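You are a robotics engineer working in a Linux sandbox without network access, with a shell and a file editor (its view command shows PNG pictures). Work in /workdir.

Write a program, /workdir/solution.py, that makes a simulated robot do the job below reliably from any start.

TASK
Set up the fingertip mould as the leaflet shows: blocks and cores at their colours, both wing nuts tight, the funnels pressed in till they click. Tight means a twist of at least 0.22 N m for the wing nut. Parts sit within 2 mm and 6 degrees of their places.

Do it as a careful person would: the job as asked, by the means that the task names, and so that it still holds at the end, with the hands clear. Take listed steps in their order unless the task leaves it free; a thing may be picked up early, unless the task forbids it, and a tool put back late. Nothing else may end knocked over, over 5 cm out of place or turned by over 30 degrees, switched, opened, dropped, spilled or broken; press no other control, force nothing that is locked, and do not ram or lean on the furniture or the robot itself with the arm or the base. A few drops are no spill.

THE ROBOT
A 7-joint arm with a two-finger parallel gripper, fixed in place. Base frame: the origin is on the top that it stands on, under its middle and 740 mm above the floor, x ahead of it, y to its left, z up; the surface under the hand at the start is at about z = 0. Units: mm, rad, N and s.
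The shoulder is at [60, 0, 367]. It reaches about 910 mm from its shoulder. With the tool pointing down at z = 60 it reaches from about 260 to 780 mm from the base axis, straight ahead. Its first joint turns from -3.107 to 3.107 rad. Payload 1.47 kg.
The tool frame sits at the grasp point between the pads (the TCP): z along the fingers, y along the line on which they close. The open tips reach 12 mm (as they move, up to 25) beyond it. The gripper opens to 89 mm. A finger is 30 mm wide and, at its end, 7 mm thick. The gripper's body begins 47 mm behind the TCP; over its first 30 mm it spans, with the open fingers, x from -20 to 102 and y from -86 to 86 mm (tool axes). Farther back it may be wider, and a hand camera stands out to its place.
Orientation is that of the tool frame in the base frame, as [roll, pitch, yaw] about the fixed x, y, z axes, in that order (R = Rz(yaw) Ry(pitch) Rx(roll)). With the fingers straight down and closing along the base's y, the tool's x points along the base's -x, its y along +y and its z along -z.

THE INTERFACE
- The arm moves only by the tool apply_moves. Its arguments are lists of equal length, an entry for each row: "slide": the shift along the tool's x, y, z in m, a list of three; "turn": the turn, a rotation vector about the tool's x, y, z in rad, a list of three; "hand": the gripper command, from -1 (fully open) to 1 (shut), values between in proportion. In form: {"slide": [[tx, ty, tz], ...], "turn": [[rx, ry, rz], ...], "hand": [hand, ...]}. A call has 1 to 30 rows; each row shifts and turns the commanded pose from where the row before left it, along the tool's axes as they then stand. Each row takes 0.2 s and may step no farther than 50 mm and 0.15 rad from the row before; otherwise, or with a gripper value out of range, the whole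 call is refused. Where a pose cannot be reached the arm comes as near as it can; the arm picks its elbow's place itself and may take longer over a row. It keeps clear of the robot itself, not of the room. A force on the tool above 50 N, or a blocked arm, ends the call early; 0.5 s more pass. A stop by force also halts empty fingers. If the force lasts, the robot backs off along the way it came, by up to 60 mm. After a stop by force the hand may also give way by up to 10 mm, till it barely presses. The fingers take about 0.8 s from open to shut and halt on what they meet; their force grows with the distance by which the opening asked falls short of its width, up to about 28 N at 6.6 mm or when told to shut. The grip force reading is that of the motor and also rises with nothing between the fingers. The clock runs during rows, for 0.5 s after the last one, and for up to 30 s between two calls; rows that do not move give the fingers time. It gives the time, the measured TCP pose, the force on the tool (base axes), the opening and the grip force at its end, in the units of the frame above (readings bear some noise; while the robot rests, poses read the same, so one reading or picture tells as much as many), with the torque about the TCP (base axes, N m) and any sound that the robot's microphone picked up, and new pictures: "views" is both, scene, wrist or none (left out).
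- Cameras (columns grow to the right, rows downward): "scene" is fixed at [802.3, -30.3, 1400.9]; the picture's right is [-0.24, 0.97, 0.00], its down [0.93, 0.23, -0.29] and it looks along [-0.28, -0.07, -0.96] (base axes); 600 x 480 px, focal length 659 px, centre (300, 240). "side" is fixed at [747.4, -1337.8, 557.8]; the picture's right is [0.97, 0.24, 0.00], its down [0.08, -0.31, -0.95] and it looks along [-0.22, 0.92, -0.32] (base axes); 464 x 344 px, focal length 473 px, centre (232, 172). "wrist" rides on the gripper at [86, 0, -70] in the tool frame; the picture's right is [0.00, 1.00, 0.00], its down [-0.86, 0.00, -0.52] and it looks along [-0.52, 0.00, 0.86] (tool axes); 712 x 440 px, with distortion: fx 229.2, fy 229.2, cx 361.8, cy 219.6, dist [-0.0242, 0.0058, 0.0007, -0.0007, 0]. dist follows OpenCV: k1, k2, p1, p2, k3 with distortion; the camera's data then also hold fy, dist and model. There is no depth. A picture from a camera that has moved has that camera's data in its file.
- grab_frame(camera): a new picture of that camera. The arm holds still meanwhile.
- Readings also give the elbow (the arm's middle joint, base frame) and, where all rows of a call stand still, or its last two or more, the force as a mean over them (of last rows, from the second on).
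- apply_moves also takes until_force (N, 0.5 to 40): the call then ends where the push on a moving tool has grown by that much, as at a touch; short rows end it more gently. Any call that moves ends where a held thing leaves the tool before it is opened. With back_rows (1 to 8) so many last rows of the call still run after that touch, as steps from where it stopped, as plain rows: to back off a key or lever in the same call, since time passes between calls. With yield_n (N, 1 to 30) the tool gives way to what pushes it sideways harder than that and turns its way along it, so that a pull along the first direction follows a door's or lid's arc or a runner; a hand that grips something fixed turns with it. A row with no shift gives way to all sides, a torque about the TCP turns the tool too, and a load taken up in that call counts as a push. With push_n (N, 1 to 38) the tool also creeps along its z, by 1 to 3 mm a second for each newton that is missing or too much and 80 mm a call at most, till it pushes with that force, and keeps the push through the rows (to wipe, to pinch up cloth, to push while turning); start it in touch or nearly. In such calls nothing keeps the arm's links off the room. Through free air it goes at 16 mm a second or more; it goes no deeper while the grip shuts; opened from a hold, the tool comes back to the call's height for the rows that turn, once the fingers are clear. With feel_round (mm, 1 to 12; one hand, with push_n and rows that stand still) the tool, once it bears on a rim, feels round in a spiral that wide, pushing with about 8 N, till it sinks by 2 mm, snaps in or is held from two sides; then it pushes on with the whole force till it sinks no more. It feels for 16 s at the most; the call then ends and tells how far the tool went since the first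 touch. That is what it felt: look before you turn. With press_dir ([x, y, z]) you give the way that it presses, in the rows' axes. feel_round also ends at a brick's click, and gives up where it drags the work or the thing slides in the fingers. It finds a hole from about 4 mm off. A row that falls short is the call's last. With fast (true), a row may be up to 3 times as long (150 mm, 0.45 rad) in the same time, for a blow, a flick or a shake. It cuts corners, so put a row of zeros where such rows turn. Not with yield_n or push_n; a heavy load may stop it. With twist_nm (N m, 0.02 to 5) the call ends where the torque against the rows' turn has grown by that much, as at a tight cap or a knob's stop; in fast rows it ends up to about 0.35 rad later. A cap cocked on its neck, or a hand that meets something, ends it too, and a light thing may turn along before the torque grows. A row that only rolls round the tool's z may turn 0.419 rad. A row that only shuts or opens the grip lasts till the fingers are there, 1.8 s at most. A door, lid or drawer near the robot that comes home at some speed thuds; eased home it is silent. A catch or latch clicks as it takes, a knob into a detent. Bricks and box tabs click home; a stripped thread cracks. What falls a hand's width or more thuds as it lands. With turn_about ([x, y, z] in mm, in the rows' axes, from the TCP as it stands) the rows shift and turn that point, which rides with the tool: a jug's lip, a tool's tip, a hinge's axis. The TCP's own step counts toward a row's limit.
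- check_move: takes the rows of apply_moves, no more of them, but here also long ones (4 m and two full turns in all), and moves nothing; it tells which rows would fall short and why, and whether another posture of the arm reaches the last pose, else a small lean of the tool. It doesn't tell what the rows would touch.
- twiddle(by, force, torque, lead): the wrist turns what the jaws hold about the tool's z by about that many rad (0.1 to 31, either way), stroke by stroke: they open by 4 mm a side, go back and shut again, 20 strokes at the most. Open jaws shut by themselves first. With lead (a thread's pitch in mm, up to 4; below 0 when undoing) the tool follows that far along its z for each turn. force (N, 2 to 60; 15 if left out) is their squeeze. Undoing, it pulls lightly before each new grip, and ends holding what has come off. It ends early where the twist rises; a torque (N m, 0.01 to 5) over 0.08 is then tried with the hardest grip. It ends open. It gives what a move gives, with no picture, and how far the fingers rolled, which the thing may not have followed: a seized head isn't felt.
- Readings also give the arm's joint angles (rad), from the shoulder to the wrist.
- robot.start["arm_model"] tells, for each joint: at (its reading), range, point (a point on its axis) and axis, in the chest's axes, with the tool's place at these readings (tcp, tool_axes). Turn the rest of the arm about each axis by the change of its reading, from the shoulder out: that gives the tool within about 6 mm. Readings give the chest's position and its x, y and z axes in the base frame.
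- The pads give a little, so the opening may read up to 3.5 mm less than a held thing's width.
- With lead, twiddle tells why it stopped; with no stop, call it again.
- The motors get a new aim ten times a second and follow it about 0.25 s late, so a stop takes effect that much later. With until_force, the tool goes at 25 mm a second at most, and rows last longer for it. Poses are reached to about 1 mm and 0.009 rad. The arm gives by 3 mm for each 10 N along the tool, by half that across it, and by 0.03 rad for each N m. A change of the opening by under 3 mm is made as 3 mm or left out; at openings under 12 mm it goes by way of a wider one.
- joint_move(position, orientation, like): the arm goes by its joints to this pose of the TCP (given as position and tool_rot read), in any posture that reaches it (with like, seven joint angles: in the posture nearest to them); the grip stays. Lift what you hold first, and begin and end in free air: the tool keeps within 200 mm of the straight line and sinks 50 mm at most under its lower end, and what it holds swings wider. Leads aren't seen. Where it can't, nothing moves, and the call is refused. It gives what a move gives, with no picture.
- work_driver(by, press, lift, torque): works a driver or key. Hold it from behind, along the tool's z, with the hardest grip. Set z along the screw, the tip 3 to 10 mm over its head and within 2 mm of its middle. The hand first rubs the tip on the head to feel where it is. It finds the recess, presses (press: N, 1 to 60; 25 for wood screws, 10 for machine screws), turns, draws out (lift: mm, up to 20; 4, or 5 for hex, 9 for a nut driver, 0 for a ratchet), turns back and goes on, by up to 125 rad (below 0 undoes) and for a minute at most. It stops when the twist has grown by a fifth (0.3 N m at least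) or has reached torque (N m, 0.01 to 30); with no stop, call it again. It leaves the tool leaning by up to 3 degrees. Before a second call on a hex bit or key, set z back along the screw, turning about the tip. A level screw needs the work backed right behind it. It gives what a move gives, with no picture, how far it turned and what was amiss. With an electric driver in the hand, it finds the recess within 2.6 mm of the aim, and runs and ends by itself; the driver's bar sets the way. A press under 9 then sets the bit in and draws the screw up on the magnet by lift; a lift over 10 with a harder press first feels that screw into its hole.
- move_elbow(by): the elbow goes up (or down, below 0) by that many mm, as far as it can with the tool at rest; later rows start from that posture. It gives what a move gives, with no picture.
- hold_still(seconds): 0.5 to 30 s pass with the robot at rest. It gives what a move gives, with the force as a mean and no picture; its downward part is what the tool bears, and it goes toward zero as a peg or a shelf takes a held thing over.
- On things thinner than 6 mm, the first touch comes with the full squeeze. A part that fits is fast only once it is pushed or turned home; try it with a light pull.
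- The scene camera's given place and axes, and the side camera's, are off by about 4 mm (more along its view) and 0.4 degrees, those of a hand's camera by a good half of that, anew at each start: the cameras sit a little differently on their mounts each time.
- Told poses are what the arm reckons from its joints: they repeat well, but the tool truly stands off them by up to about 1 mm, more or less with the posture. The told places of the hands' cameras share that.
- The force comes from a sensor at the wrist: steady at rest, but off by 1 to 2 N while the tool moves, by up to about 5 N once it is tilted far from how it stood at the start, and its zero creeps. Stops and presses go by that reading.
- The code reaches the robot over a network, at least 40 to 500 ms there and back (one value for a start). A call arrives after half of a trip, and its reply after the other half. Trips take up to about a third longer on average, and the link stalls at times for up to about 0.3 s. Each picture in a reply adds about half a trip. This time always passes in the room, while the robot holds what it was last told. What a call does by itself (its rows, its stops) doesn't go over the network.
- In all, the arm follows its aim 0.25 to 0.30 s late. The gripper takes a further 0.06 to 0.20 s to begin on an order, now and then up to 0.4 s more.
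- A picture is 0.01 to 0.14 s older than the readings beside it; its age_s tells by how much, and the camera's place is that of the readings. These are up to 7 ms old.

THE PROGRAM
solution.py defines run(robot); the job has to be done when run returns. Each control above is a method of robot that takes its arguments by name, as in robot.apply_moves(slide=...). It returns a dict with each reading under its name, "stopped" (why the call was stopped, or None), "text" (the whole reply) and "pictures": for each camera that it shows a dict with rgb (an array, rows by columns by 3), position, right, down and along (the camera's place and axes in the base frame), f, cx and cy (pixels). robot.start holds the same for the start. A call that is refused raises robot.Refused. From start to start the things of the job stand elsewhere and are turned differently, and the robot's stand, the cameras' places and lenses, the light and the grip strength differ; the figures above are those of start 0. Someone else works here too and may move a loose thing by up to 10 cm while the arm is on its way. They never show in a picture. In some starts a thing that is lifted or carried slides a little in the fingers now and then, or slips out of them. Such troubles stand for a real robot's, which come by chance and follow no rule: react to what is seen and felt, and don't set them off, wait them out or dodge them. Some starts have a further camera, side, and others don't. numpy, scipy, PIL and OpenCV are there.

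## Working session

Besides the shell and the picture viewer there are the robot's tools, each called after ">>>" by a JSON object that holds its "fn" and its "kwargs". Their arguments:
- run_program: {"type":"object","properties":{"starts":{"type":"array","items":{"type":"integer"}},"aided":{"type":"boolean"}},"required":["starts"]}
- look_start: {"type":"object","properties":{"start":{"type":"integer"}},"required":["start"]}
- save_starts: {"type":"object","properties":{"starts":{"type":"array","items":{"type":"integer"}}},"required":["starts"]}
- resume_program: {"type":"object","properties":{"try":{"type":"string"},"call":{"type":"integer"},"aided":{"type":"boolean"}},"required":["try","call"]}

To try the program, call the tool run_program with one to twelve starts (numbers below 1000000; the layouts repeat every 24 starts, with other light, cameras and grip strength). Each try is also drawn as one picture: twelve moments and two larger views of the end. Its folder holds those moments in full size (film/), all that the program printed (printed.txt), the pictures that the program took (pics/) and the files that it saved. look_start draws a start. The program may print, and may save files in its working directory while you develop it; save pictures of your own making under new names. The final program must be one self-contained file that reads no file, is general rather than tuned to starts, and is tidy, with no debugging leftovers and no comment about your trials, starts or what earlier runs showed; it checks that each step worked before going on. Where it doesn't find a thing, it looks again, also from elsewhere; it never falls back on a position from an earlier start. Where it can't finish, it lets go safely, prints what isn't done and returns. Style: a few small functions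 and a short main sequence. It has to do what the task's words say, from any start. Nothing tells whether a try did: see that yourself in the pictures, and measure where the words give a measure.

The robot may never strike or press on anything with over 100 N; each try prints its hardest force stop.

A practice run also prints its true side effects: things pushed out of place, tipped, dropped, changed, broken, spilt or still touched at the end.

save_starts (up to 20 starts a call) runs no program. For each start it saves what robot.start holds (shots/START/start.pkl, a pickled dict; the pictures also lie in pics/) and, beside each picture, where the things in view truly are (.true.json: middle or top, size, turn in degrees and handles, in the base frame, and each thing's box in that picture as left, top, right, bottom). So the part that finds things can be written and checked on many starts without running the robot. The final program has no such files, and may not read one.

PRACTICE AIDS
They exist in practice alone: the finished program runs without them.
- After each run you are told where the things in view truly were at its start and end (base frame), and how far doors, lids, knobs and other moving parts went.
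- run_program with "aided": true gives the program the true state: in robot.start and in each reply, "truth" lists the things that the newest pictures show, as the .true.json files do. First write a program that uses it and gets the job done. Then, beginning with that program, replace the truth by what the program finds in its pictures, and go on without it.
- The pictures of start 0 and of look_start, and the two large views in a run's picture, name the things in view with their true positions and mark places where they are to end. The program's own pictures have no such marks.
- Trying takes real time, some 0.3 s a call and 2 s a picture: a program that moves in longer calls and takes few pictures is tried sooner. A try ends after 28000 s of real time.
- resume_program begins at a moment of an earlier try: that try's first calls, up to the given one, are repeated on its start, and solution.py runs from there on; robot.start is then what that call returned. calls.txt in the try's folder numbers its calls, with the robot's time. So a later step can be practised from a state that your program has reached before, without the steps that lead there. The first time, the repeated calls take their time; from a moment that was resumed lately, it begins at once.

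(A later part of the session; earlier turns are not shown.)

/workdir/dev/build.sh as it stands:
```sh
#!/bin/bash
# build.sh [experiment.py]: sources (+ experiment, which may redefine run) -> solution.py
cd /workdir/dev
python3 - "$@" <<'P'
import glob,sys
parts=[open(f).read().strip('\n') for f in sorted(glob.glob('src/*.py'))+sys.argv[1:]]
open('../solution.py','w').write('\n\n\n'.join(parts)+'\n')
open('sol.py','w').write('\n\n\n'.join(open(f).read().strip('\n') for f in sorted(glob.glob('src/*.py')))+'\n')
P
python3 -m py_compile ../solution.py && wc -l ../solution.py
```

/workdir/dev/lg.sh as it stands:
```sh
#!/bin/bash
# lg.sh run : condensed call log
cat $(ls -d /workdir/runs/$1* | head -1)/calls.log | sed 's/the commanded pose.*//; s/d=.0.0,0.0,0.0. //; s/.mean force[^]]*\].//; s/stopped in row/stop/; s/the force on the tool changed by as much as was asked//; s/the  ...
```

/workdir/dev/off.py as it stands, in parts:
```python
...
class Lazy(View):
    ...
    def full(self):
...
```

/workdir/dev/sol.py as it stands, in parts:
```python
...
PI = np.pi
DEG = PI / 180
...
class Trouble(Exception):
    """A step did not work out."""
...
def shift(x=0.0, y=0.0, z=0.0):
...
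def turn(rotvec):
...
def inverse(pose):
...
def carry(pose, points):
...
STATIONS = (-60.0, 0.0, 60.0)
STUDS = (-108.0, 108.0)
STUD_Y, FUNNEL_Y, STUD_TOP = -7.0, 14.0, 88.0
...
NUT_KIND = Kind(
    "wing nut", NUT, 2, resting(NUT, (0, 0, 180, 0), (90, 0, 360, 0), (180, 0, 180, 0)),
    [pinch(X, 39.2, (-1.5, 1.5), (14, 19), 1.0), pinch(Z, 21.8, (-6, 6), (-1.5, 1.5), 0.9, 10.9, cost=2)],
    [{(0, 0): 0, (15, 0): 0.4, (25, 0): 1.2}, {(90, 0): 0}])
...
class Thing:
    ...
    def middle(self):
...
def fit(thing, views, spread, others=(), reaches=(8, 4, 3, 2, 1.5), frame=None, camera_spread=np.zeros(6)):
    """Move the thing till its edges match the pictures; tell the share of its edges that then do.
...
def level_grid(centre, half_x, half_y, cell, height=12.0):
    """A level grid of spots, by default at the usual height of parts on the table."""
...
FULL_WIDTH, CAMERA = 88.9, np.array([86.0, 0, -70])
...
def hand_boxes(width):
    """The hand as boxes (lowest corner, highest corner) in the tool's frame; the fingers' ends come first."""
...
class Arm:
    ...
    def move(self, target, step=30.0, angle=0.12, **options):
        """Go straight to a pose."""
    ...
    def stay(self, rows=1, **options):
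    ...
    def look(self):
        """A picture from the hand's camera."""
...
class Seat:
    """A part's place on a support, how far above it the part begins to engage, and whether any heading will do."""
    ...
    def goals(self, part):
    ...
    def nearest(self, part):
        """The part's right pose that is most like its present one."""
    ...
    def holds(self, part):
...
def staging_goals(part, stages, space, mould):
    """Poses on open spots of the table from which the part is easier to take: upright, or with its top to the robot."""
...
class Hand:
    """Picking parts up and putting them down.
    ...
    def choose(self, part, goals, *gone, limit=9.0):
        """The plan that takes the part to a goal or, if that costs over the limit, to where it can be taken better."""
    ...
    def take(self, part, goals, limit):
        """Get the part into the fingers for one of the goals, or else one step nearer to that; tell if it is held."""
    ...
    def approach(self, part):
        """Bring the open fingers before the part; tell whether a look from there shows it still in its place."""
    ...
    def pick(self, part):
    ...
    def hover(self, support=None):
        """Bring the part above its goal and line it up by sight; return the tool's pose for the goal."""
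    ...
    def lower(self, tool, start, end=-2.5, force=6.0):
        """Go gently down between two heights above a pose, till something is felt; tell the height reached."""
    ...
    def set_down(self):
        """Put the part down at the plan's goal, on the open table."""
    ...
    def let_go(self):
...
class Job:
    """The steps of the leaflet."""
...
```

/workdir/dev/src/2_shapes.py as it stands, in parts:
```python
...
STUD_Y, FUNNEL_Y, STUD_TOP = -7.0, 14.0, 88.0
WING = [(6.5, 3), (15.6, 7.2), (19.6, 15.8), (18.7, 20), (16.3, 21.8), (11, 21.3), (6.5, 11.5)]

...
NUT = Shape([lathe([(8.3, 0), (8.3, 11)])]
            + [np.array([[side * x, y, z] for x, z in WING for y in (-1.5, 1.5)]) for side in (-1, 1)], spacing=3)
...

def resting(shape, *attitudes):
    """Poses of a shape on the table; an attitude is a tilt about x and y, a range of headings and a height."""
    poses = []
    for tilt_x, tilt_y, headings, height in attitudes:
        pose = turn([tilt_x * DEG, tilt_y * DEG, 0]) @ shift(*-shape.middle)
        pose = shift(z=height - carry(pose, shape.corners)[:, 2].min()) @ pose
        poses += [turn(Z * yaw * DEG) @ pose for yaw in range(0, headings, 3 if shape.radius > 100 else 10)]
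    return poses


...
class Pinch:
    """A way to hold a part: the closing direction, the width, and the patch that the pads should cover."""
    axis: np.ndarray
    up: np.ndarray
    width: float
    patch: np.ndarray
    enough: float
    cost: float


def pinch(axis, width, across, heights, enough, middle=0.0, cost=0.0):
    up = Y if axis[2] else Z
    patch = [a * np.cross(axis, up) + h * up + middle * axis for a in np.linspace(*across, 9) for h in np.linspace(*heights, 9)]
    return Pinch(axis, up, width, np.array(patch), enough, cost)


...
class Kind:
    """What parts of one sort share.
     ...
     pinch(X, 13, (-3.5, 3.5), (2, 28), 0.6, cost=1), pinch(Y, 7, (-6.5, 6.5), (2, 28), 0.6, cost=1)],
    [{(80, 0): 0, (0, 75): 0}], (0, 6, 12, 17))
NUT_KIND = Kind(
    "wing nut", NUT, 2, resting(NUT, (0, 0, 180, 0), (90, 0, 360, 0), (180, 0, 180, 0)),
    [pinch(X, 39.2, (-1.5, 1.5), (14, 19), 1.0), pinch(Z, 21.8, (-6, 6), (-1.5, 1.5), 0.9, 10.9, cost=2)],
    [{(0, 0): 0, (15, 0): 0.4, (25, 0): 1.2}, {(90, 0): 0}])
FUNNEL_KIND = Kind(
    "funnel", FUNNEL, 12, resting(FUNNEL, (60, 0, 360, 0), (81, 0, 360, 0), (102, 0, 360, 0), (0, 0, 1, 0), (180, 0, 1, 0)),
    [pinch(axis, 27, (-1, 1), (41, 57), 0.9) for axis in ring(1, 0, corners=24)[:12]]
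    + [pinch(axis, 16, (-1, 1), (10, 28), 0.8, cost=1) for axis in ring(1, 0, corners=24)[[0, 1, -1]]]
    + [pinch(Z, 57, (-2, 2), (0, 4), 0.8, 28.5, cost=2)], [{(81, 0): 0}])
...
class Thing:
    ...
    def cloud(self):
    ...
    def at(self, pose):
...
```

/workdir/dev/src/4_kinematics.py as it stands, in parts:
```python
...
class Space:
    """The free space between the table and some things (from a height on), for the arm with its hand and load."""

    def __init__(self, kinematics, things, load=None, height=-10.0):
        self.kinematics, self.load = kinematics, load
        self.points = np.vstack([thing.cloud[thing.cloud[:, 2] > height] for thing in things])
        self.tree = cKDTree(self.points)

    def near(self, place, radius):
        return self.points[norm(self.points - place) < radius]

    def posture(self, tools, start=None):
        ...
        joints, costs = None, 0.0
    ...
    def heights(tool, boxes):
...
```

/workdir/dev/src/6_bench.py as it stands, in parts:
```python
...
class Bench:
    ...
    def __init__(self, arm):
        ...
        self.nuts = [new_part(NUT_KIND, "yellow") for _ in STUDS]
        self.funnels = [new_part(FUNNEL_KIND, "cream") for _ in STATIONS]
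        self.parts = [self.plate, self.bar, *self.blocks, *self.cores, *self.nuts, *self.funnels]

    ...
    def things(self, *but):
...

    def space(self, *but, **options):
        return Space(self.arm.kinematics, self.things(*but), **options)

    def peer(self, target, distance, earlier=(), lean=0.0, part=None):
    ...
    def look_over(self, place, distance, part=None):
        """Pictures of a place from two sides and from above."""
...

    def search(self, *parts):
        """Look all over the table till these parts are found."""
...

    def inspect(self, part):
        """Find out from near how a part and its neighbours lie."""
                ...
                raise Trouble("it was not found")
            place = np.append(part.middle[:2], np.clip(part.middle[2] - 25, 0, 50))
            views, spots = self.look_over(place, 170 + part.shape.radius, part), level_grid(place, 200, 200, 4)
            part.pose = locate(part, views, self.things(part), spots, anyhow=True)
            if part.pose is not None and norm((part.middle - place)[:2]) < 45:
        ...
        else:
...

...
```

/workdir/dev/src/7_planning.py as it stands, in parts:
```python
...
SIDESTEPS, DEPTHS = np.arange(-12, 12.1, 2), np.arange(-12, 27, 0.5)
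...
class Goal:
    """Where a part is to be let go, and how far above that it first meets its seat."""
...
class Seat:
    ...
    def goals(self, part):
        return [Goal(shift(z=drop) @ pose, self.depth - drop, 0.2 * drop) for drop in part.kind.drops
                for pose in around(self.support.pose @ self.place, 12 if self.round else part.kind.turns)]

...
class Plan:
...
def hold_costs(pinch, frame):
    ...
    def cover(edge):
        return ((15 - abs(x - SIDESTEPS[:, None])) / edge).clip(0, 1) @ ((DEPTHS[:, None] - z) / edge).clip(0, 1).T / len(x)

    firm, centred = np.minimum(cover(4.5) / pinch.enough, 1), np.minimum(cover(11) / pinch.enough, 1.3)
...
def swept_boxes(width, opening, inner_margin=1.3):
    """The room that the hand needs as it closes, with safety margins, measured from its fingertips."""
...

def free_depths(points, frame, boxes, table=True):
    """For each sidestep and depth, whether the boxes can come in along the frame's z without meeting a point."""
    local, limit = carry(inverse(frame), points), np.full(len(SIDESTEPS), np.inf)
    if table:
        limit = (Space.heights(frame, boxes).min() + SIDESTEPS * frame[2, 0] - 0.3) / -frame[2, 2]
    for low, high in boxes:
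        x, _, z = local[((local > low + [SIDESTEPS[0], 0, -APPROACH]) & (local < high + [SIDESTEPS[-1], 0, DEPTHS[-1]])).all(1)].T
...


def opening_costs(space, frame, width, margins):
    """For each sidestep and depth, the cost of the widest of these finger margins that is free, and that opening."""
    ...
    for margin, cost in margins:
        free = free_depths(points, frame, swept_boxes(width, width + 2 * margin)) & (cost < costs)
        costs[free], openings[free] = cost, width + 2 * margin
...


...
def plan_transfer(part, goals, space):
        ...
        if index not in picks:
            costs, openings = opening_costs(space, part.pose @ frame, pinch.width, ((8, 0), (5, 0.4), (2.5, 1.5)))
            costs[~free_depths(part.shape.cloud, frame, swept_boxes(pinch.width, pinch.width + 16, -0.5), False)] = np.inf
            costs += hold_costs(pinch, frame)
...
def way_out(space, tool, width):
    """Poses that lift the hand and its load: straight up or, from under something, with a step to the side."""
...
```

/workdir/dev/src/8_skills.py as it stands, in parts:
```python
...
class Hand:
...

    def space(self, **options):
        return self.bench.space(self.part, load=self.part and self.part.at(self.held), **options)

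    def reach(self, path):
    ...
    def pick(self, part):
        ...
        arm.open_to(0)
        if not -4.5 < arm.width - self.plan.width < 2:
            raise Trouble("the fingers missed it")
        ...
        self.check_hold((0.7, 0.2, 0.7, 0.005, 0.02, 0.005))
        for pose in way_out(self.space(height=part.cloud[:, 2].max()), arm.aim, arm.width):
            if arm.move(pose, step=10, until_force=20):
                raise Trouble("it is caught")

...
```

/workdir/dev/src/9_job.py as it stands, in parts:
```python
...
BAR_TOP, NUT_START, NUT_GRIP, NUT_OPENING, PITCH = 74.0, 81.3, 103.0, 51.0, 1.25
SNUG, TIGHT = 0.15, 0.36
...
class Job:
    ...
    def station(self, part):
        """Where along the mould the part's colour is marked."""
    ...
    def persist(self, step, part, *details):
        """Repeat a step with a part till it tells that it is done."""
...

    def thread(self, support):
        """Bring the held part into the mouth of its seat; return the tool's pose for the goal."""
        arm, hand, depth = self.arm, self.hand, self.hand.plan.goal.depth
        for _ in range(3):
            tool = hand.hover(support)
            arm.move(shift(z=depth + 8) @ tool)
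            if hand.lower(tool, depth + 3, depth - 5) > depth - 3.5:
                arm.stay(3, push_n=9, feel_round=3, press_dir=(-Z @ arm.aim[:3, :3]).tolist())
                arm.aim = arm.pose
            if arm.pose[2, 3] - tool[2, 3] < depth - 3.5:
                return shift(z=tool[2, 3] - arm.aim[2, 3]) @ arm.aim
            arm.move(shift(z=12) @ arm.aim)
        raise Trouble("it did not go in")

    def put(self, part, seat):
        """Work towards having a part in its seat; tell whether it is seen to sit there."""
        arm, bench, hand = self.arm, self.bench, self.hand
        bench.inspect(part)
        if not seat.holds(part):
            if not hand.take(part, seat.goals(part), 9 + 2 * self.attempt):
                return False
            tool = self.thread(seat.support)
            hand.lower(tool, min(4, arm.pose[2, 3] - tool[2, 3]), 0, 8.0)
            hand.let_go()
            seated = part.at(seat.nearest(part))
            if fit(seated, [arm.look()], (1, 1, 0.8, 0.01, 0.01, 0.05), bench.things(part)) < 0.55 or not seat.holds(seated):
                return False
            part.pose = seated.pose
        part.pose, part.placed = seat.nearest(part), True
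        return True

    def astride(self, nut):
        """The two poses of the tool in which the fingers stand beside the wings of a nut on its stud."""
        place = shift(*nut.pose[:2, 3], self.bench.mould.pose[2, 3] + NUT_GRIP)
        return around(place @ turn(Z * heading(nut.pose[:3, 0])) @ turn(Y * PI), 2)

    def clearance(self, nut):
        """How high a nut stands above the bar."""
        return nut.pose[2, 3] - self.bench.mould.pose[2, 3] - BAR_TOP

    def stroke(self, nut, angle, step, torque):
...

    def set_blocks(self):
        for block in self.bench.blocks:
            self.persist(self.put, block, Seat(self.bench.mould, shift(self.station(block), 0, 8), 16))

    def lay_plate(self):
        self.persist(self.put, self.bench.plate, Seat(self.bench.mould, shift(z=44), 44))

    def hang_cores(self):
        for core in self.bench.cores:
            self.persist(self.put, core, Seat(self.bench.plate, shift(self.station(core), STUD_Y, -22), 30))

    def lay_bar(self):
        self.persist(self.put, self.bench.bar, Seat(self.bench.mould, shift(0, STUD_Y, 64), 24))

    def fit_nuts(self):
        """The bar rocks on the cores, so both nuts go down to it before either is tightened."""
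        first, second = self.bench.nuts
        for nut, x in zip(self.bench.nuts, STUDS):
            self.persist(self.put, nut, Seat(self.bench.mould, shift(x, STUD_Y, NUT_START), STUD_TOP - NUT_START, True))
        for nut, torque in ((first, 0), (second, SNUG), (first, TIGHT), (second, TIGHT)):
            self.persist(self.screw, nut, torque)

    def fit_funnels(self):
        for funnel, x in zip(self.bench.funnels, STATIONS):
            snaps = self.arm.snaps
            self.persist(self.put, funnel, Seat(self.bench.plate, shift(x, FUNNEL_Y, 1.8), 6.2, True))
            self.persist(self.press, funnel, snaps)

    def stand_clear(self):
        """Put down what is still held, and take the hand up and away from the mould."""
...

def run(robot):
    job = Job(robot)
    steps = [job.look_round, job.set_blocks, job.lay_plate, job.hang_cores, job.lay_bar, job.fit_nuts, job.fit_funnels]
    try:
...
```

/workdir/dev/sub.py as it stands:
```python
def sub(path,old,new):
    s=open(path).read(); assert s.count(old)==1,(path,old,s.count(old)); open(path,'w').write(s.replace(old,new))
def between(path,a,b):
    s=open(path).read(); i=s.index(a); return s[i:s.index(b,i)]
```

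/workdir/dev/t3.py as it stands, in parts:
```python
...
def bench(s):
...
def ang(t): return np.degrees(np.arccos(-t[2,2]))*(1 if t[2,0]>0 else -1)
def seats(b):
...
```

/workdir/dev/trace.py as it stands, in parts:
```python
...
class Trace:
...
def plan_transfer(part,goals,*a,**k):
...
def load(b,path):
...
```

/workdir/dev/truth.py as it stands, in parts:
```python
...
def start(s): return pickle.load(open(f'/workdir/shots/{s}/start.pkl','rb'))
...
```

```bash
cd /workdir/dev; ./lg.sh 033_start9 | awk '/===== 9/,0' | grep -v "^[0-9]* joint" | grep "#\|TROUBLE\|left the" | cut -c1-150 | head -90
```

```text
  # ===== 9 put wing nut
  # locate wing nut (([ 215.73, -132.86,    8.3 ]), 90)
  # fit funnel 0.5 [-0.32 -0.29 -0.4 ] [ 0.11 -1.24 -0.23]
  # plan wing nut 12 None 0.3s
  # plan wing nut 288 cost 6.8 w39.2 open55.2 rel49.2 lean -8,58 tcp[ 0.   19.55 13.02] 1.5s
  # fit wing nut 0.74 [ 0.03  0.74 -0.16] [-0.04  0.07 -0.35]
  # fit load 0.84 [ 0.05  0.11 -0.09] [-0.09  0.23  0.08]
  # fit load 0.83 [ 0.19  0.1  -0.23] [-0.23  0.28  0.17]
  # fit load 0.24 [0.26 0.01 0.27] [-0. -0.  0.]
  # fit load 0.86 [ 0.82 -0.02  1.36] [ 0.08  1.75 -0.01]
  # locate wing nut (([206.04, 399.53,  10.9 ]), 0)
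  # plan wing nut 12 cost 0.6 w39.2 open55.2 rel49.2 lean 0,0 tcp[ 0.    0.   26.93] 2.6s
  # fit wing nut 0.95 [ 0.09  0.28 -0.02] [-0.03  0.04 -0.2 ]
  # fit load 0.75 [-0.19  0.06  0.32] [ 0.08 -0.49 -0.05]
  # fit load 0.74 [-0.86  0.04  1.02] [ 0.14 -0.65 -0.1 ]
  # fit load 0.79 [ 0.   -0.01  0.03] [ 0. -0. -0.]
  # fit load 0.78 [-0.85  0.01  0.9 ] [ 0.07 -0.18  0.08]
  # fit mould 0.88 [-0.15 -0.19  0.11] [0.   0.   0.05]
  # fit wing nut 0.76 [-0.   -0.3  -0.15] [ 0.06 -0.    0.38]
  # attempts 2
  # ===== 10 put wing nut
  # locate wing nut (([ 277.21, -341.75,    8.3 ]), 90)
  # fit funnel 0.72 [-0.52  0.19 -0.53] [ 0.47  0.26 -0.01]
  # plan wing nut 12 cost 4.8 w39.2 open55.2 rel49.2 lean -30,60 tcp[ 0.   22.26 17.8 ] 1.2s
  # fit wing nut 0.88 [-0.06  0.31  0.03] [ 0.05 -0.04 -0.68]
  # fit load 0.68 [-0.09  0.06 -0.68] [ 0.   -0.55  0.01]
  # fit load 0.69 [ 1.    0.07 -1.92] [-0.06 -0.83  0.21]
  # TROUBLE the part slipped out of the fingers
  # locate wing nut (([ 374.42, -263.97,    7.5 ]), 89)
  # locate wing nut (([ 374.52, -263.59,    8.14]), 91)
  # fit funnel 0.09 [ 3.84 -0.02  0.09] [ 0.42 -0.3  -1.95]
  # locate funnel (([ 408.62, -215.36,   11.38]), 81)
  # fit funnel 0.6 [-0.05  0.11  0.03] [ 0.02 -0.    0.18]
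  # plan wing nut 12 None 0.1s
  # plan wing nut 288 None 0.3s
  # plan wing nut 96 cost 4.5 w21.8 open37.8 rel31.8 lean -11,8 tcp[ 6.7  20.23 10.9 ] 2.9s
  # fit wing nut 0.62 [-0.13 -0.34  0.01] [-0.04  0.21 -0.51]
  # fit load 0.77 [-0.22  0.04 -0.56] [ 0.04 -1.39 -0.13]
  # fit load 0.74 [-0.39  0.03 -0.32] [ 0.12 -2.05 -0.39]
  # fit load 0.69 [ 0.03 -0.07  0.05] [ 0.    0.   -0.01]
  # fit load 0.78 [ 1.06 -0.08 -0.84] [ 0.28  2.45 -0.54]
  # locate wing nut (([196.9 , 401.89,   7.91]), 90)
  # plan wing nut 12 None 0.1s
  # plan wing nut 288 None 0.3s
  # plan wing nut 96 cost 3.7 w21.8 open37.8 rel31.8 lean 10,-8 tcp[ 6.7  20.23 10.9 ] 2.6s
  # fit wing nut 0.86 [-0.19 -0.11 -0.09] [-0.02 -0.12  0.13]
  # fit load 0.85 [ 0.07 -0.03 -0.32] [ 0.04 -0.14 -0.05]
  # fit load 0.87 [ 1.03  0.01 -1.3 ] [ 0.09  0.38 -0.17]
  # fit load 0.87 [-0.05  0.1  -0.06] [-0.  0. -0.]
  # fit load 0.88 [ 1.12  0.22 -1.31] [-0.02  0.62 -0.41]
  # locate wing nut (([197.59, 401.92,   8.1 ]), 89)
  # plan wing nut 12 None 0.1s
  # plan wing nut 288 None 0.3s
  # plan wing nut 96 cost 4.2 w21.8 open37.8 rel31.8 lean -3,15 tcp[-0.38 21.77 10.9 ] 2.2s
  # fit wing nut 0.8 [-0.06  0.18 -0.02] [ 0.05 -0.12 -0.95]
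  # fit load 0.61 [ 0.05 -0.18  0.42] [-0.01  0.82  0.08]
  # fit load 0.6 [-0.66 -0.21  0.38] [-0.08  4.06  0.26]
  # fit load 0.49 [-0.01 -0.07  0.01] [-0.  0.  0.]
  # fit load 0.6 [ 0.42 -0.05 -0.67] [-0.09  2.53  0.23]
  # locate wing nut (([203.87, 398.7 ,   7.69]), 90)
  # plan wing nut 12 None 0.1s
  # plan wing nut 288 None 0.3s
  # plan wing nut 96 cost 3.7 w21.8 open37.8 rel31.8 lean 10,-8 tcp[-6.7  20.23 10.9 ] 1.9s
  # fit wing nut 0.84 [0.36 0.1  0.01] [ 0.01 -0.24 -0.53]
  # fit load 0.74 [ 0.17 -0.04  0.02] [-0.02  0.14  0.07]
  # fit load 0.73 [ 1.11 -0.04 -1.12] [-0.03  1.27  0.28]
  # fit load 0.89 [-0.03 -0.04 -0.04] [-0. -0.  0.]
  # fit load 0.92 [ 1.36 -0.07 -1.5 ] [-0.2   0.69  0.29]
  # locate wing nut (([202.59, 399.2 ,   7.95]), 90)
  # plan wing nut 12 None 0.1s
  # plan wing nut 288 None 0.2s
  # plan wing nut 96 cost 3.7 w21.8 open37.8 rel31.8 lean -10,8 tcp[-6.7  20.23 10.9 ] 1.0s
  # fit wing nut 0.85 [ 0.41 -0.25 -0.01] [0.1  0.09 1.29]
  # fit load 0.85 [-0.25 -0.08 -0.2 ] [-0.05 -0.31  0.15]
  # fit load 0.87 [ 0.17 -0.02 -0.63] [-0.22 -0.15  0.55]
  # fit load 0.76 [-0.04  0.12 -0.06] [-0.01 -0.    0.01]
  # fit load 0.78 [ 0.14  0.15 -0.22] [-0.47 -0.29  0.25]
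  # locate wing nut (([203.23, 399.21,   7.83]), 89)
  # plan wing nut 12 None 0.1s
  # plan wing nut 288 None 0.2s
  # plan wing nut 96 cost 5.2 w21.8 open37.8 rel31.8 lean 17,0 tcp[-8.   21.43 10.9 ] 1.2s
  # fit wing nut 0.82 [ 0.04  0.2  -0.04] [ 0.03 -0.01 -0.74]
  # fit load 0.31 [ 0.59 -0.01  0.43] [-0.03 -0.05  0.04]
  # fit load 0.48 [ 0.76 -0.09  1.49] [0.07 2.19 0.05]
  # fit load 0.5 [ 0.06 -0.09  0.05] [-0.  0.  0.]
  # fit load 0.57 [ 1.25 -0.14 -1.27] [-0.09  1.57  0.22]
  # locate wing nut (([201.7 , 397.85,   7.92]), 91)
  # plan wing nut 12 None 0.1s
  # plan wing nut 288 None 0.3s
  # plan wing nut 96 cost 6.3 w21.8 open37.8 rel31.8 lean -10,8 tcp[-4.78 20.98 10.9 ] 2.1s
```

```bash
cd /workdir; ls shots | head -30; python3 - <<'E'
import json,glob
for s in range(24):
    fs=glob.glob(f'/workdir/shots/{s}/pics/*scene*.true.json')
    if not fs: continue
    t=json.load(open(fs[0]))
    if s==0: print([ (x) for x in t if 'nut' in str(x)][:1] if isinstance(t,list) else t.keys())
E
```

```text
0
1
10
11
12
13
14
15
16
17
18
19
2
20
21
22
23
3
4
5
6
7
8
9
dict_keys(['time_s', 'things'])
```

```bash
cd /workdir/dev; ./lg.sh 033_start1 | grep -n "TROUBLE\|=====\|attempts" | cut -c1-100 | tail -32; ./lg.sh 033_start1 | grep -B14 -A3 "fingers missed" | grep -v "joint" | cut -c1-170 | head -50
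```

```text
46:  # ===== 1 put red block
82:  # ===== 2 put yellow block
145:  # attempts 2
146:  # ===== 3 put blue block
182:  # ===== 4 put core plate
220:  # ===== 5 put red core
258:  # ===== 6 put yellow core
293:  # ===== 7 put blue core
329:  # ===== 8 put keeper bar
371:  # ===== 9 put wing nut
408:  # ===== 10 put wing nut
450:  # ===== 11 screw wing nut
520:  # ===== 12 screw wing nut
597:  # ===== 13 screw wing nut
620:  # ===== 14 screw wing nut
638:  # ===== 15 put funnel
677:  # ===== 16 press funnel
694:  # ===== 17 put funnel
769:  # attempts 2
770:  # ===== 18 press funnel
783:  # ===== 19 put funnel
800:  # TROUBLE the fingers missed it
819:  # TROUBLE the fingers missed it
895:  # attempts 4
896:  # ===== 20 press funnel
603 n=1 h=1.0 -> [297.1,81.5,129.8] [0.6,0.2,-0.4] [-0.01,0.05,-0.06] 0.0 []
605 n=1 h=1.0 -> [374.6,26.3,105.4] [0.4,0,0.7] [-0.04,0.03,-0.03] 0.0 []
  # locate funnel (([307.95,  66.63,  11.38]), 81)
  # plan funnel 12 None 2.3s
  # plan funnel 96 cost 2.4 w16 open32.0 rel26.0 lean -9,-9 tcp[ 0.   19.45 19.  ] 2.1s
606 n=1 h=0.28 -> [374.5,26.4,105.3] [0.6,0,0.7] [-0.04,0.05,-0.03] 32.1 []
608 n=1 h=0.28 -> [317.8,86.2,88.6] [0.7,0,0.2] [0.01,0.09,-0.04] 32.1 []
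  # fit funnel 0.71 [-0.15  1.2   0.25] [-0.28  0.14  0.04]
609 n=1 d=[1,-0.7,19.8] h=0.28 -> [316.2,85.1,68.1] [0.8,-0.1,0.4] [0.03,0.09,-0.04] 32.1 
610 until_force=6 n=6 d=[0,0,40] h=0.28 -> [312.8,78.6,29] [0.6,0,0.2] [0.02,0.08,-0.04] 32.1 
611 n=1 h=1.0 -> [313.1,78.7,29.2] [0.7,0,0.5] [0.02,0.07,-0.04] 18.3 []
  # TROUBLE the fingers missed it
612 n=1 h=0.28 -> [313.1,78.7,29.1] [0.6,0,0.3] [0.02,0.07,-0.04] 32.1 []
613 n=5 d=[0,0,-60] h=0.28 -> [317.4,87,88.3] [0.5,0,0.2] [0,0.06,-0.03] 32.1 
--
617 n=1 h=0.28 -> [307.8,48.6,129.9] [0.3,0,1] [-0.04,0.02,-0.02] 32.1 []
619 n=1 h=0.28 -> [346.9,135.3,104.8] [0.5,-0.2,-0.1] [0.02,0.07,-0.04] 32.1 []
  # locate funnel (([308.86,  66.92,  11.38]), 81)
  # plan funnel 12 None 2.4s
  # plan funnel 96 cost 2.5 w16 open32.0 rel26.0 lean 9,9 tcp[ 0.   19.45 19.  ] 1.7s
620 n=1 h=0.28 -> [346.9,135.3,104.8] [0.5,-0.2,-0.1] [0.02,0.07,-0.04] 32.1 []
622 n=1 h=0.28 -> [319,86.3,88.8] [0.4,0.1,0.1] [0,0.05,-0.03] 32.1 []
  # fit funnel 0.76 [-0.48  0.22  0.11] [ 0.25 -0.13  0.41]
623 n=1 d=[0,0.7,20] h=0.28 t=[0,0,-0.01] -> [317.2,84,68.5] [0.5,-0.1,0.5] [0.04,0.05,-0.03] 32.1 
624 until_force=6 n=6 d=[0,0,40] h=0.28 -> [313.8,77.9,29.5] [0.5,0,0.3] [0.02,0.05,-0.03] 32.1 
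625 n=1 h=1.0 -> [313.9,77.8,29.3] [0.4,0,0.2] [0.01,0.04,-0.03] 18.3 []
  # TROUBLE the fingers missed it
626 n=1 h=0.28 -> [313.9,77.8,29.2] [0.5,-0.2,0.2] [0.04,0.05,-0.04] 32.1 []
627 n=5 d=[0,0,-60] h=0.28 -> [318.4,86.1,88.2] [0.6,0.1,0.2] [0.01,0.07,-0.03] 32.1 
```

```bash
cd /workdir/dev
python3 - <<'E'
from sub import *
p='src/2_shapes.py'
sub(p,'''def resting(shape, *attitudes):
    """Poses of a shape on the table; an attitude is a tilt about x and y, a range of headings and a height."""
    poses = []
    for tilt_x, tilt_y, headings, height in attitudes:
        pose = turn([tilt_x * DEG, tilt_y * DEG, 0]) @ shift(*-shape.middle)
''','''def resting(shape, *attitudes, roll=0.0):
    """Poses of a shape on the table; an attitude is a tilt about x and y, a range of headings and a height."""
    poses = []
    for tilt_x, tilt_y, headings, height in attitudes:
        pose = turn([tilt_x * DEG, tilt_y * DEG, 0]) @ turn(Z * roll) @ shift(*-shape.middle)
''')
sub(p,'''    """A way to hold a part: the closing direction, the width, and the patch that the pads should cover."""
''','''    """A way to hold a part: the closing direction, the width, and the patch that the pads should cover.

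    A pinch that grazes needs all of its patch, for which the fingertips may brush the table.
    """
''')
sub(p,'''    cost: float


def pinch(axis, width, across, heights, enough, middle=0.0, cost=0.0):''','''    cost: float
    grazes: bool


def pinch(axis, width, across, heights, enough, middle=0.0, cost=0.0, grazes=False):''')
sub(p,'np.array(patch), enough, cost)','np.array(patch), enough, cost, grazes)')
sub(p,'''WING = [''','''NUT_ROLLS = (-17.5 * DEG, 17.5 * DEG)
WING = [''')
sub(p,between(p,'NUT_KIND = Kind(','FUNNEL_KIND'),'''NUT_KIND = Kind(
    "wing nut", NUT, 2, resting(NUT, (0, 0, 180, 0), (90, 0, 360, 0), (180, 0, 180, 0))
    + [pose for roll in NUT_ROLLS for pose in resting(NUT, (90, 0, 360, 0), roll=roll)],
    [pinch(X, 39.2, (-1.5, 1.5), (14, 19), 1.0), pinch(Z, 21.8, (-6, 6), (-1.5, 1.5), 0.9, 10.9, cost=2)]
    + [pinch(carry(turn(Z * roll), X), 38.3, (-4.6, 4.6), (16, 17), 0.6, cost=1.5, grazes=True) for roll in NUT_ROLLS],
    [{(0, 0): 0, (15, 0): 0.4, (25, 0): 1.2, (32, 0): 2}, {(90, 0): 0}])
''')
sub(p,'pinch(axis, 16, (-1, 1), (10, 28), 0.8, cost=1)','pinch(axis, 16, (-1, 1), (8, 23), 0.8, cost=1)')
sub(p,'[{(80, 0): 0, (0, 75): 0}], (0, 6, 12, 17))','[{(80, 0): 0, (0, 75): 0}], (21,))')
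p='src/7_planning.py'
sub(p,'''        return ((15 - abs(x - SIDESTEPS[:, None])) / edge).clip(0, 1) @ ((DEPTHS[:, None] - z) / edge).clip(0, 1).T / len(x)
''','''        across, along = ((15 - abs(x - SIDESTEPS[:, None])) / edge).clip(0, 1), ((DEPTHS[:, None] - z) / edge).clip(0, 1)
        return (across[:, None] * along).min(2) if pinch.grazes else across @ along.T / len(x)
''')
sub(p,'''def free_depths(points, frame, boxes, table=True):
    """For each sidestep and depth, whether the boxes can come in along the frame's z without meeting a point."""
    local, limit = carry(inverse(frame), points), np.full(len(SIDESTEPS), np.inf)
    if table:
        limit = (Space.heights(frame, boxes).min() + SIDESTEPS * frame[2, 0] - 0.3) / -frame[2, 2]
''','''def free_depths(points, frame, boxes, floor=None):
    """For each sidestep and depth, whether the boxes can come in along the frame's z without meeting a point or the floor."""
    local, limit = carry(inverse(frame), points), np.full(len(SIDESTEPS), np.inf)
    if floor is not None:
        limit = (Space.heights(frame, boxes).min() + SIDESTEPS * frame[2, 0] - floor) / -frame[2, 2]
''')
sub(p,'def opening_costs(space, frame, width, margins):','def opening_costs(space, frame, width, margins, floor=0.3):')
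sub(p,'swept_boxes(width, width + 2 * margin)) & (cost < costs)','swept_boxes(width, width + 2 * margin), floor) & (cost < costs)')
sub(p,'''pinch.width, ((8, 0), (5, 0.4), (2.5, 1.5)))
''','''pinch.width, ((8, 0), (5, 0.4), (2.5, 1.5)),
                                            -2.0 if pinch.grazes else 0.3)
''')
sub(p,'pinch.width + 16, -0.5), False)] = np.inf','pinch.width + 16, -0.5))] = np.inf')
sub(p,'''        return [Goal(shift(z=drop) @ pose, self.depth - drop, 0.2 * drop) for drop in part.kind.drops
''','''        return [Goal(shift(z=drop) @ pose, self.depth - drop, 0.2 * (drop - part.kind.drops[0])) for drop in part.kind.drops
''')
p='src/4_kinematics.py'
sub(p,'''    """The free space between the table and some things (from a height on), for the arm with its hand and load."""

    def __init__(self, kinematics, things, load=None, height=-10.0):
        self.kinematics, self.load = kinematics, load
        self.points = np.vstack([thing.cloud[thing.cloud[:, 2] > height] for thing in things])
''','''    """The free space between the table and some things, for the arm with its hand and load."""

    def __init__(self, kinematics, things, load=None):
        self.kinematics, self.load = kinematics, load
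        self.points = np.vstack([thing.cloud for thing in things])
''')
p='src/6_bench.py'
sub(p,'''    def space(self, *but, **options):
        return Space(self.arm.kinematics, self.things(*but), **options)
''','''    def space(self, *but, load=None):
        return Space(self.arm.kinematics, self.things(*but), load)
''')
p='src/8_skills.py'
sub(p,'''    def space(self, **options):
        return self.bench.space(self.part, load=self.part and self.part.at(self.held), **options)
''','''    def space(self):
        return self.bench.space(self.part, load=self.part and self.part.at(self.held))
''')
sub(p,'''        for pose in way_out(self.space(height=part.cloud[:, 2].max()), arm.aim, arm.width):
''','''        overhangs = Space(arm.kinematics, self.bench.frame + self.bench.easel, part.at(self.held))
        for pose in way_out(overhangs, arm.aim, arm.width):
''')
sub(p,'-4.5 < arm.width - self.plan.width < 2:','-4.5 < arm.width - self.plan.width < 3:')
E
grep -n "way_out" -A12 src/7_planning.py | tail -14; cat t3.py
```

```text
203:def way_out(space, tool, width):
204-    """Poses that lift the hand and its load: straight up or, from under something, with a step to the side."""
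205-    def cost(path):
206-        steps = np.vstack([np.linspace(a, b, 4)[1:] for a, b in zip([np.zeros(3)] + path, path)])
207-        squeeze = sum(max(0, min(6, step[2] / 3) - space.hand_room(shift(*step) @ tool, width)) for step in steps)
208-        return squeeze + norm(path[1] - path[0]) / 10 + (100 if len(space.kinematics.postures(shift(*path[-1]) @ tool)) == 0 else 0)
209-
210-    sides = [np.zeros(3)] + [side for length in (20, 40, 65) for side in ring(length, 0, corners=8)]
211-    paths = [[Z * up, Z * up + side, Z * 45 + side] for side in sides for up in (24, 12, 3)]
212-    best = paths[0] if cost(paths[0]) < 2 else min(paths, key=cost)
213-    return [shift(*step) @ tool for step in (best if best[1][:2].any() else best[2:])]
"kinematic dry run of the whole job"
from off import *
import time, sol
from multiprocessing import Pool
cv2.setNumThreads(1)
F=pickle.load(open('found.pkl','rb')); CAL=pickle.load(open('cals.pkl','rb'))
def bench(s):
    a=Arm.__new__(Arm); a.kinematics=Kinematics(truth.start(s)); b=Bench(a); b.board.pose=F[s][1]; b.set_mould(shift(z=-CAL[s]['mould'][2,3])@CAL[s]['mould'])
    for p,q in zip(b.parts,F[s][0]): p.pose=q
    return b
def ang(t): return np.degrees(np.arccos(-t[2,2]))*(1 if t[2,0]>0 else -1)
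def seats(b):
    J=[(p,Seat(b.mould,shift(x,0,8),16)) for p,x in zip(b.blocks,STATIONS)]+[(b.plate,Seat(b.mould,shift(z=44),44))]+[(p,Seat(b.plate,shift(x,-7,-22),30)) for p,x in zip(b.cores,STATIONS)]
    return J+[(b.bar,Seat(b.mould,shift(0,-7,64),24))]+[(p,Seat(b.mould,shift(x,-7,81.3),6.7,True)) for p,x in zip(b.nuts,STUDS)]+[(p,Seat(b.plate,shift(x,14,1.8),6.2,True)) for p,x in zip(b.funnels,STATIONS)]
def settle(p,pose):
    p.pose=pose
    if p.kind is NUT_KIND and pose[2,2]>.8: p.pose=shift(*pose[:2,3])@turn(Z*heading(pose[:3,0]))
    p.pose=shift(z=-p.cloud[:,2].min())@p.pose; level_roll(p)
def one(s):
    b=bench(s); h=Hand(b.arm,b); out=f'{s}:'; t0=time.time()
    for p,seat in seats(b):
        if p.pose is None: continue
        o=''; worst=0
        for k in range(6):
            level_roll(p); goals=seat.goals(p); pl=h.choose(p,goals,limit=9+2*k)
            if pl is None:
                worst=99
                for other in b.neighbours(p,45):
                    if other.shape.radius<100 and h.choose(p,[],other) and h.choose(other,[]): o+=' aside:'+other.name; settle(other,h.choose(other,[]).goal.pose); break
                else:
                    path=plan_drag(p,b.space(p))
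                    if path is None: o+=' FAIL'; break
                    o+=' drag'; p.pose=shift(*(path[1]-path[2])[:2,3])@p.pose
                continue
            direct=pl.goal in goals; worst=max(worst,pl.cost,0 if direct else 5)
            o+=f' {"" if direct else "s"}{pl.cost:.1f}({ang(p.pose@pl.grasp):.0f},{ang(pl.goal.pose@pl.grasp):.0f})'
            if direct: break
            settle(p,pl.goal.pose)
        else: o+=' LOOP'
        if worst>=5: out+=f' |{p.kind.name.split()[-1][:2]}'+o
        p.pose=seat.support.pose@seat.place; p.placed=True
    print(out,round(time.time()-t0),flush=True)
if __name__=='__main__': Pool(2).map(one,[int(a) for a in sys.argv[1:]] or range(24),1)
```

```bash
cd /workdir/dev; python3 - <<'E'
from sub import *
p='src/9_job.py'
sub(p,between(p,'    def thread(self, support):','    def astride('),'''    def thread(self, support):
        """Bring the held part through the mouth of its seat and down to its goal."""
        arm, hand, depth = self.arm, self.hand, self.hand.plan.goal.depth
        for _ in range(3):
            tool = hand.hover(support)
            arm.move(shift(z=depth + 8) @ tool)
            if hand.lower(tool, depth + 3, max(0, depth - 9)) > depth - 3.5:
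                arm.stay(3, push_n=9, feel_round=3, press_dir=(-Z @ arm.aim[:3, :3]).tolist())
                arm.aim = arm.pose
            height = arm.pose[2, 3] - tool[2, 3]
            if height < depth - 3.5:
                if height > 1.5:
                    hand.lower(shift(z=tool[2, 3] - arm.aim[2, 3]) @ arm.aim, min(4, height), 0, 8.0)
                return
            arm.move(shift(z=12) @ arm.aim)
        raise Trouble("it did not go in")

    def sits(self, part, seat, views):
        """Tell whether the views show the part in its seat."""
        seen = part.at(seat.nearest(part))
        if fit(seen, views, (1, 1, 0.8, 0.01, 0.01, 0.05), self.bench.things(part)) < 0.55 or not seat.holds(seen):
            return False
        part.pose = seat.nearest(seen)
        return True

    def review(self, seats):
        """Look which parts are still in their seats, in doubt from several sides."""
        views = [self.arm.look()]
        for part, seat in seats.items():
            if part.placed and not self.sits(part, seat, views):
                part.placed = self.sits(part, seat, self.bench.look_at(part))

    def put(self, part, seats):
        """Work towards having a part in its seat; tell whether it is seen to sit there."""
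        seat = seats[part]
        self.bench.inspect(part)
        if seat.holds(part):
            part.pose, part.placed = seat.nearest(part), True
        elif self.hand.take(part, seat.goals(part), 9 + 2 * self.attempt):
            self.thread(seat.support)
            self.hand.let_go()
            part.placed = True
            self.review(seats)
        return part.placed

    def seat_all(self, seats):
        """Put parts in their seats in this order, and again those that get disturbed."""
        for _ in range(3 * len(seats)):
            loose = [part for part in seats if not part.placed]
            if not loose:
                return
            self.persist(self.put, loose[0], seats)
        raise Trouble("the parts do not stay in their seats")

''')
sub(p,between(p,'    def set_blocks(self):','    def stand_clear('),'''    def set_blocks(self):
        self.seat_all({block: Seat(self.bench.mould, shift(self.station(block), 0, 8), 16) for block in self.bench.blocks})

    def hang_cores(self):
        """The cores hang in the core plate, which goes on the studs first."""
        bench = self.bench
        cores = {core: Seat(bench.plate, shift(self.station(core), STUD_Y, -22), 30) for core in bench.cores}
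        self.seat_all({bench.plate: Seat(bench.mould, shift(z=44), 44), **cores})

    def lay_bar(self):
        self.seat_all({self.bench.bar: Seat(self.bench.mould, shift(0, STUD_Y, 64), 24)})

    def fit_nuts(self):
        """The bar rocks on the cores, so both nuts go down to it before either is tightened."""
        first, second = self.bench.nuts
        self.seat_all({nut: Seat(self.bench.mould, shift(x, STUD_Y, NUT_START), STUD_TOP - NUT_START, True)
                       for nut, x in zip(self.bench.nuts, STUDS)})
        for nut, torque in ((first, 0), (second, SNUG), (first, TIGHT), (second, TIGHT)):
            self.persist(self.screw, nut, torque)

    def fit_funnels(self):
        for funnel, x in zip(self.bench.funnels, STATIONS):
            snaps = self.arm.snaps
            self.seat_all({funnel: Seat(self.bench.plate, shift(x, FUNNEL_Y, 1.8), 6.2, True)})
            self.persist(self.press, funnel, snaps)

''')
sub(p,'job.lay_plate, ','')
p='src/6_bench.py'
sub(p,'''    def search(self, *parts):''','''    def look_at(self, part):
        return self.look_over(np.append(part.middle[:2], np.clip(part.middle[2] - 25, 0, 50)), 170 + part.shape.radius, part)

    def search(self, *parts):''')
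sub(p,'''            place = np.append(part.middle[:2], np.clip(part.middle[2] - 25, 0, 50))
            views, spots = self.look_over(place, 170 + part.shape.radius, part), level_grid(place, 200, 200, 4)
''','''            place, views = part.middle, self.look_at(part)
            spots = level_grid(place, 200, 200, 4)
''')
E
./build.sh; cat e8.py | head -30; cat > t9.py <<'E'
from t3 import *
b=bench(9); h=Hand(b.arm,b)
for p,seat in seats(b)[:9]: p.pose=seat.support.pose@seat.place; p.placed=True
p,seat=seats(b)[9]
rs=np.random.default_rng(0)
for xy in [(203,399),(374,-264),(450,-50),(600,-200),(300,100)]:
  for k in range(3):
    rest=NUT_KIND.rests[-1-rs.integers(72)]
    p.pose=shift(*xy)@rest
    if b.space(p).tree.query(p.cloud)[0].min()<1: print('coll'); continue
    t=time.time(); goals=seat.goals(p); pl=h.choose(p,goals)
    if pl is None: print(xy,None); continue
    T=p.pose@pl.grasp
    print(xy,pl.goal in goals,round(pl.cost,1),pl.width,round(ang(T)),round(ang(pl.goal.pose@pl.grasp)),'tilt',round(np.degrees(np.arccos(pl.goal.pose[2,2]))),'tipz',Space.heights(T,hand_boxes(pl.width)).min().round(2),round(time.time()-t,1))
E
python3 t9.py
```

```text
1703 ../solution.py
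def run(robot):
    robot.start["pictures"]=robot.grab_frame(camera="wrist")["pictures"]; arm=Arm(robot); arm.hand=1.0; base=shift(303.1,79.6,80.0); base[:3,:3]=arm.pose[:3,:3]
    rng=np.random.default_rng(1); odd=0
    def state():
        arm.stay(views='wrist'); return [(t['centre'],t.get('tilt')) for t in arm.reply['truth'] if t['name'] in('core plate','finger core') and t['centre'][2]>40]
    for k in range(180):
        d=rng.normal(0,0.6,2)
        for z,step,f in ((22,6,12),(4,6,12),(0.3,1.5,8)):
            t=shift(*d,z)@base; s=arm.move(t,step=step,until_force=f)
            e=arm.pose[:3,3]-t[:3,3]
            arm.aim=shift(*0.1*e)@arm.aim
            if s or norm(e)>2.6: odd+=1; print(k,z,d.round(1),e.round(1),arm.force,s and s[:45])
        if k%30==29:
            st=state(); print(k,st)
            if any(c[2]>49 for c,_ in st): break
        if odd>12: break
(203, 399) True 8.0 38.3 30 -60 tilt 0 tipz 0.17 1.7
(203, 399) True 7.9 38.3 -30 60 tilt 0 tipz 0.17 1.0
(203, 399) True 7.9 38.3 -30 60 tilt 0 tipz 0.17 0.9
(374, -264) False 4.4 21.8 -10 8 tilt 90 tipz 2.1 4.5
(374, -264) True 8.9 38.3 -38 52 tilt 0 tipz 0.07 0.6
(374, -264) False 4.4 21.8 10 -8 tilt 90 tipz 2.1 4.8
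coll
(450, -50) False 6.1 21.8 5 23 tilt 90 tipz 3.18 5.3
(450, -50) None
(600, -200) False 5.4 21.8 3 -15 tilt 90 tipz 3.39 2.8
(600, -200) True 7.8 38.3 -30 60 tilt 0 tipz 0.17 1.5
(600, -200) False 5.5 21.8 -5 -22 tilt 90 tipz 2.01 4.1
coll
coll
coll
```

```bash
cd /workdir/dev; ./lg.sh 033_start9 | awk '/===== 10/,0' | grep -B8 "196.9 " | cut -c1-120; cat > e9.py <<'E'
def run(robot):
    robot.start["pictures"]=robot.grab_frame(camera="wrist")["pictures"]
    job=Job(Trace(robot)); b=job.bench; hand=job.hand; load(b,'/workdir/runs/033_start9/s10.pkl'); job.arm.hand=1-2*job.arm.width/FULL_WIDTH
    nut=b.nuts[1]; nut.pose=shift(197,402,8)@turn(X*PI/2)
    seats={nut:Seat(b.mould,shift(STUDS[1],STUD_Y,NUT_START),STUD_TOP-NUT_START,True)}
    for k in range(5):
        n=Trace.last.n; nut.placed=False; nut.tried=()
        job.seat_all(seats); print(k,'attempts',job.attempt+1,'calls',Trace.last.n-n,flush=True)
        if k==4: break
        space=b.space(nut); hand.plan=plan_transfer(nut,staging_goals(nut,{(90,0):0},space,b.mould),space)
        try:
            hand.approach(nut); hand.pick(nut); hand.set_down()
        except Trouble as t: print(t)
E
./build.sh trace.py e9.py
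```

```text
368 n=1 h=0.28 -> [205.8,396.9,28.1] [-0.1,0.2,0] [-0.03,0,0.02] 31.3 []
369 n=4 d=[0,0,-60] h=0.28 -> [212.5,392.1,87.2] [-0.3,0.4,-0.2] [-0.05,-0.03,0.01] 31.3 
370 joint  -> [189.2,406.3,121.8] [-0.2,0.3,0.1] [-0.05,0.01,0.01] 31.3 
371 n=1 h=0.28 -> [189.1,406.1,121.5] [-0.5,0.2,0.1] [-0.03,-0.02,0.02] 31.3 []
372 joint  -> [210.9,406.4,121.1] [-0.4,0.1,0.4] [0.02,-0.09,0.02] 31.3 
373 n=1 h=0.28 -> [211.4,406.5,121] [-0.6,0.1,0.1] [0.02,-0.1,0.03] 31.3 []
374 joint  -> [133.2,439.1,94.8] [-0.1,0.5,0.1] [-0.06,0.01,0] 31.3 
375 n=1 h=0.28 -> [133.4,438.9,94.6] [-0.7,0.5,0.1] [-0.07,-0.06,0.01] 31.3 []
  # locate wing nut (([196.9 , 401.89,   7.91]), 90)
1768 ../solution.py
```

>>> {"fn": "resume_program", "kwargs": {"try": "033_start9", "call": 375, "aided": true}}

```text
start 9: the program crashed; ended at 1249 s after 167 calls; force stops 0; side effects: none; picture: runs/038_start9/film.png
truly, at the start (base frame, mm): cavity block middle [191.0, 327.0, 18.0], turned -118.0 degrees; finger core middle [288.0, 269.0, 21.0], turned -107.0 degrees; cavity block middle [266.0, 388.0, 18.0], turned -95.0 degrees; finger core middle [386.0, 439.0, 21.0], turned -110.0 degrees; cavity block middle [171.0, 159.0, 18.0], turned -52.0 degrees; finger core middle [355.0, 352.0, 21.0], turned 105.0 degrees; core plate middle [425.0, 280.0, 16.0], turned -90.0 degrees; keeper bar middle [425.0, -120.0, 17.0], turned -90.0 degrees; wing nut middle [216.0, -133.0, 9.0], turned -46.0 degrees; wing nut middle [277.0, -342.0, 9.0], turned -11.0 degrees; pouring funnel middle [314.0, -73.0, 11.0], turned 90.0 degrees; pouring funnel middle [396.0, -193.0, 11.0], turned -8.0 degrees; pouring funnel middle [296.0, -285.0, 12.0], turned -80.0 degrees; leaflet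 middle [575.0, 110.0, 133.0], turned -93.0 degrees
truly, at the end (base frame, mm): cavity block middle [310.0, 140.0, 26.0], turned 90.0 degrees; finger core middle [303.0, 140.0, 43.0], turned -90.0 degrees; cavity block middle [310.0, 80.0, 26.0], turned 90.0 degrees; finger core middle [303.0, 80.0, 43.0], turned -90.0 degrees; cavity block middle [310.0, 20.0, 26.0], turned -90.0 degrees; finger core middle [304.0, 20.0, 43.0], turned 90.0 degrees; core plate middle [310.0, 80.0, 48.0], turned -90.0 degrees; keeper bar middle [303.0, 80.0, 69.0], turned 90.0 degrees; wing nut middle [303.0, 188.0, 92.0], turned -150.0 degrees; wing nut middle [303.0, -28.0, 92.0], turned 91.0 degrees; pouring funnel middle [314.0, -73.0, 11.0], turned 90.0 degrees; pouring funnel middle [383.0, -195.0, 11.0], turned 175.0 degrees; pouring funnel middle [296.0, -284.0, 12.0], turned -81.0 degrees; leaflet middle [575.0, 110.0, 133.0], turned -93.0 degrees
wing nut: the fingers met something beside it
wing nut: the part slipped out of the fingers
wing nut: there is no way to take it
wing nut: there is no way to take it
Traceback (most recent call last):
  File "solution.py", line 1763, in run
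    job.seat_all(seats); print(k,'attempts',job.attempt+1,'calls',Trace.last.n-n,flush=True)
    ~~~~~~~~~~~~^^^^^^^
  File "solution.py", line 1592, in seat_all
    self.persist(self.put, loose[0], seats)
    ~~~~~~~~~~~~^^^^^^^^^^^^^^^^^^^^^^^^^^^
  File "solution.py", line 1539, in persist
    raise Trouble(f"gave up on the {part.name}")
<run_path>.Trouble: gave up on the wing nut
```

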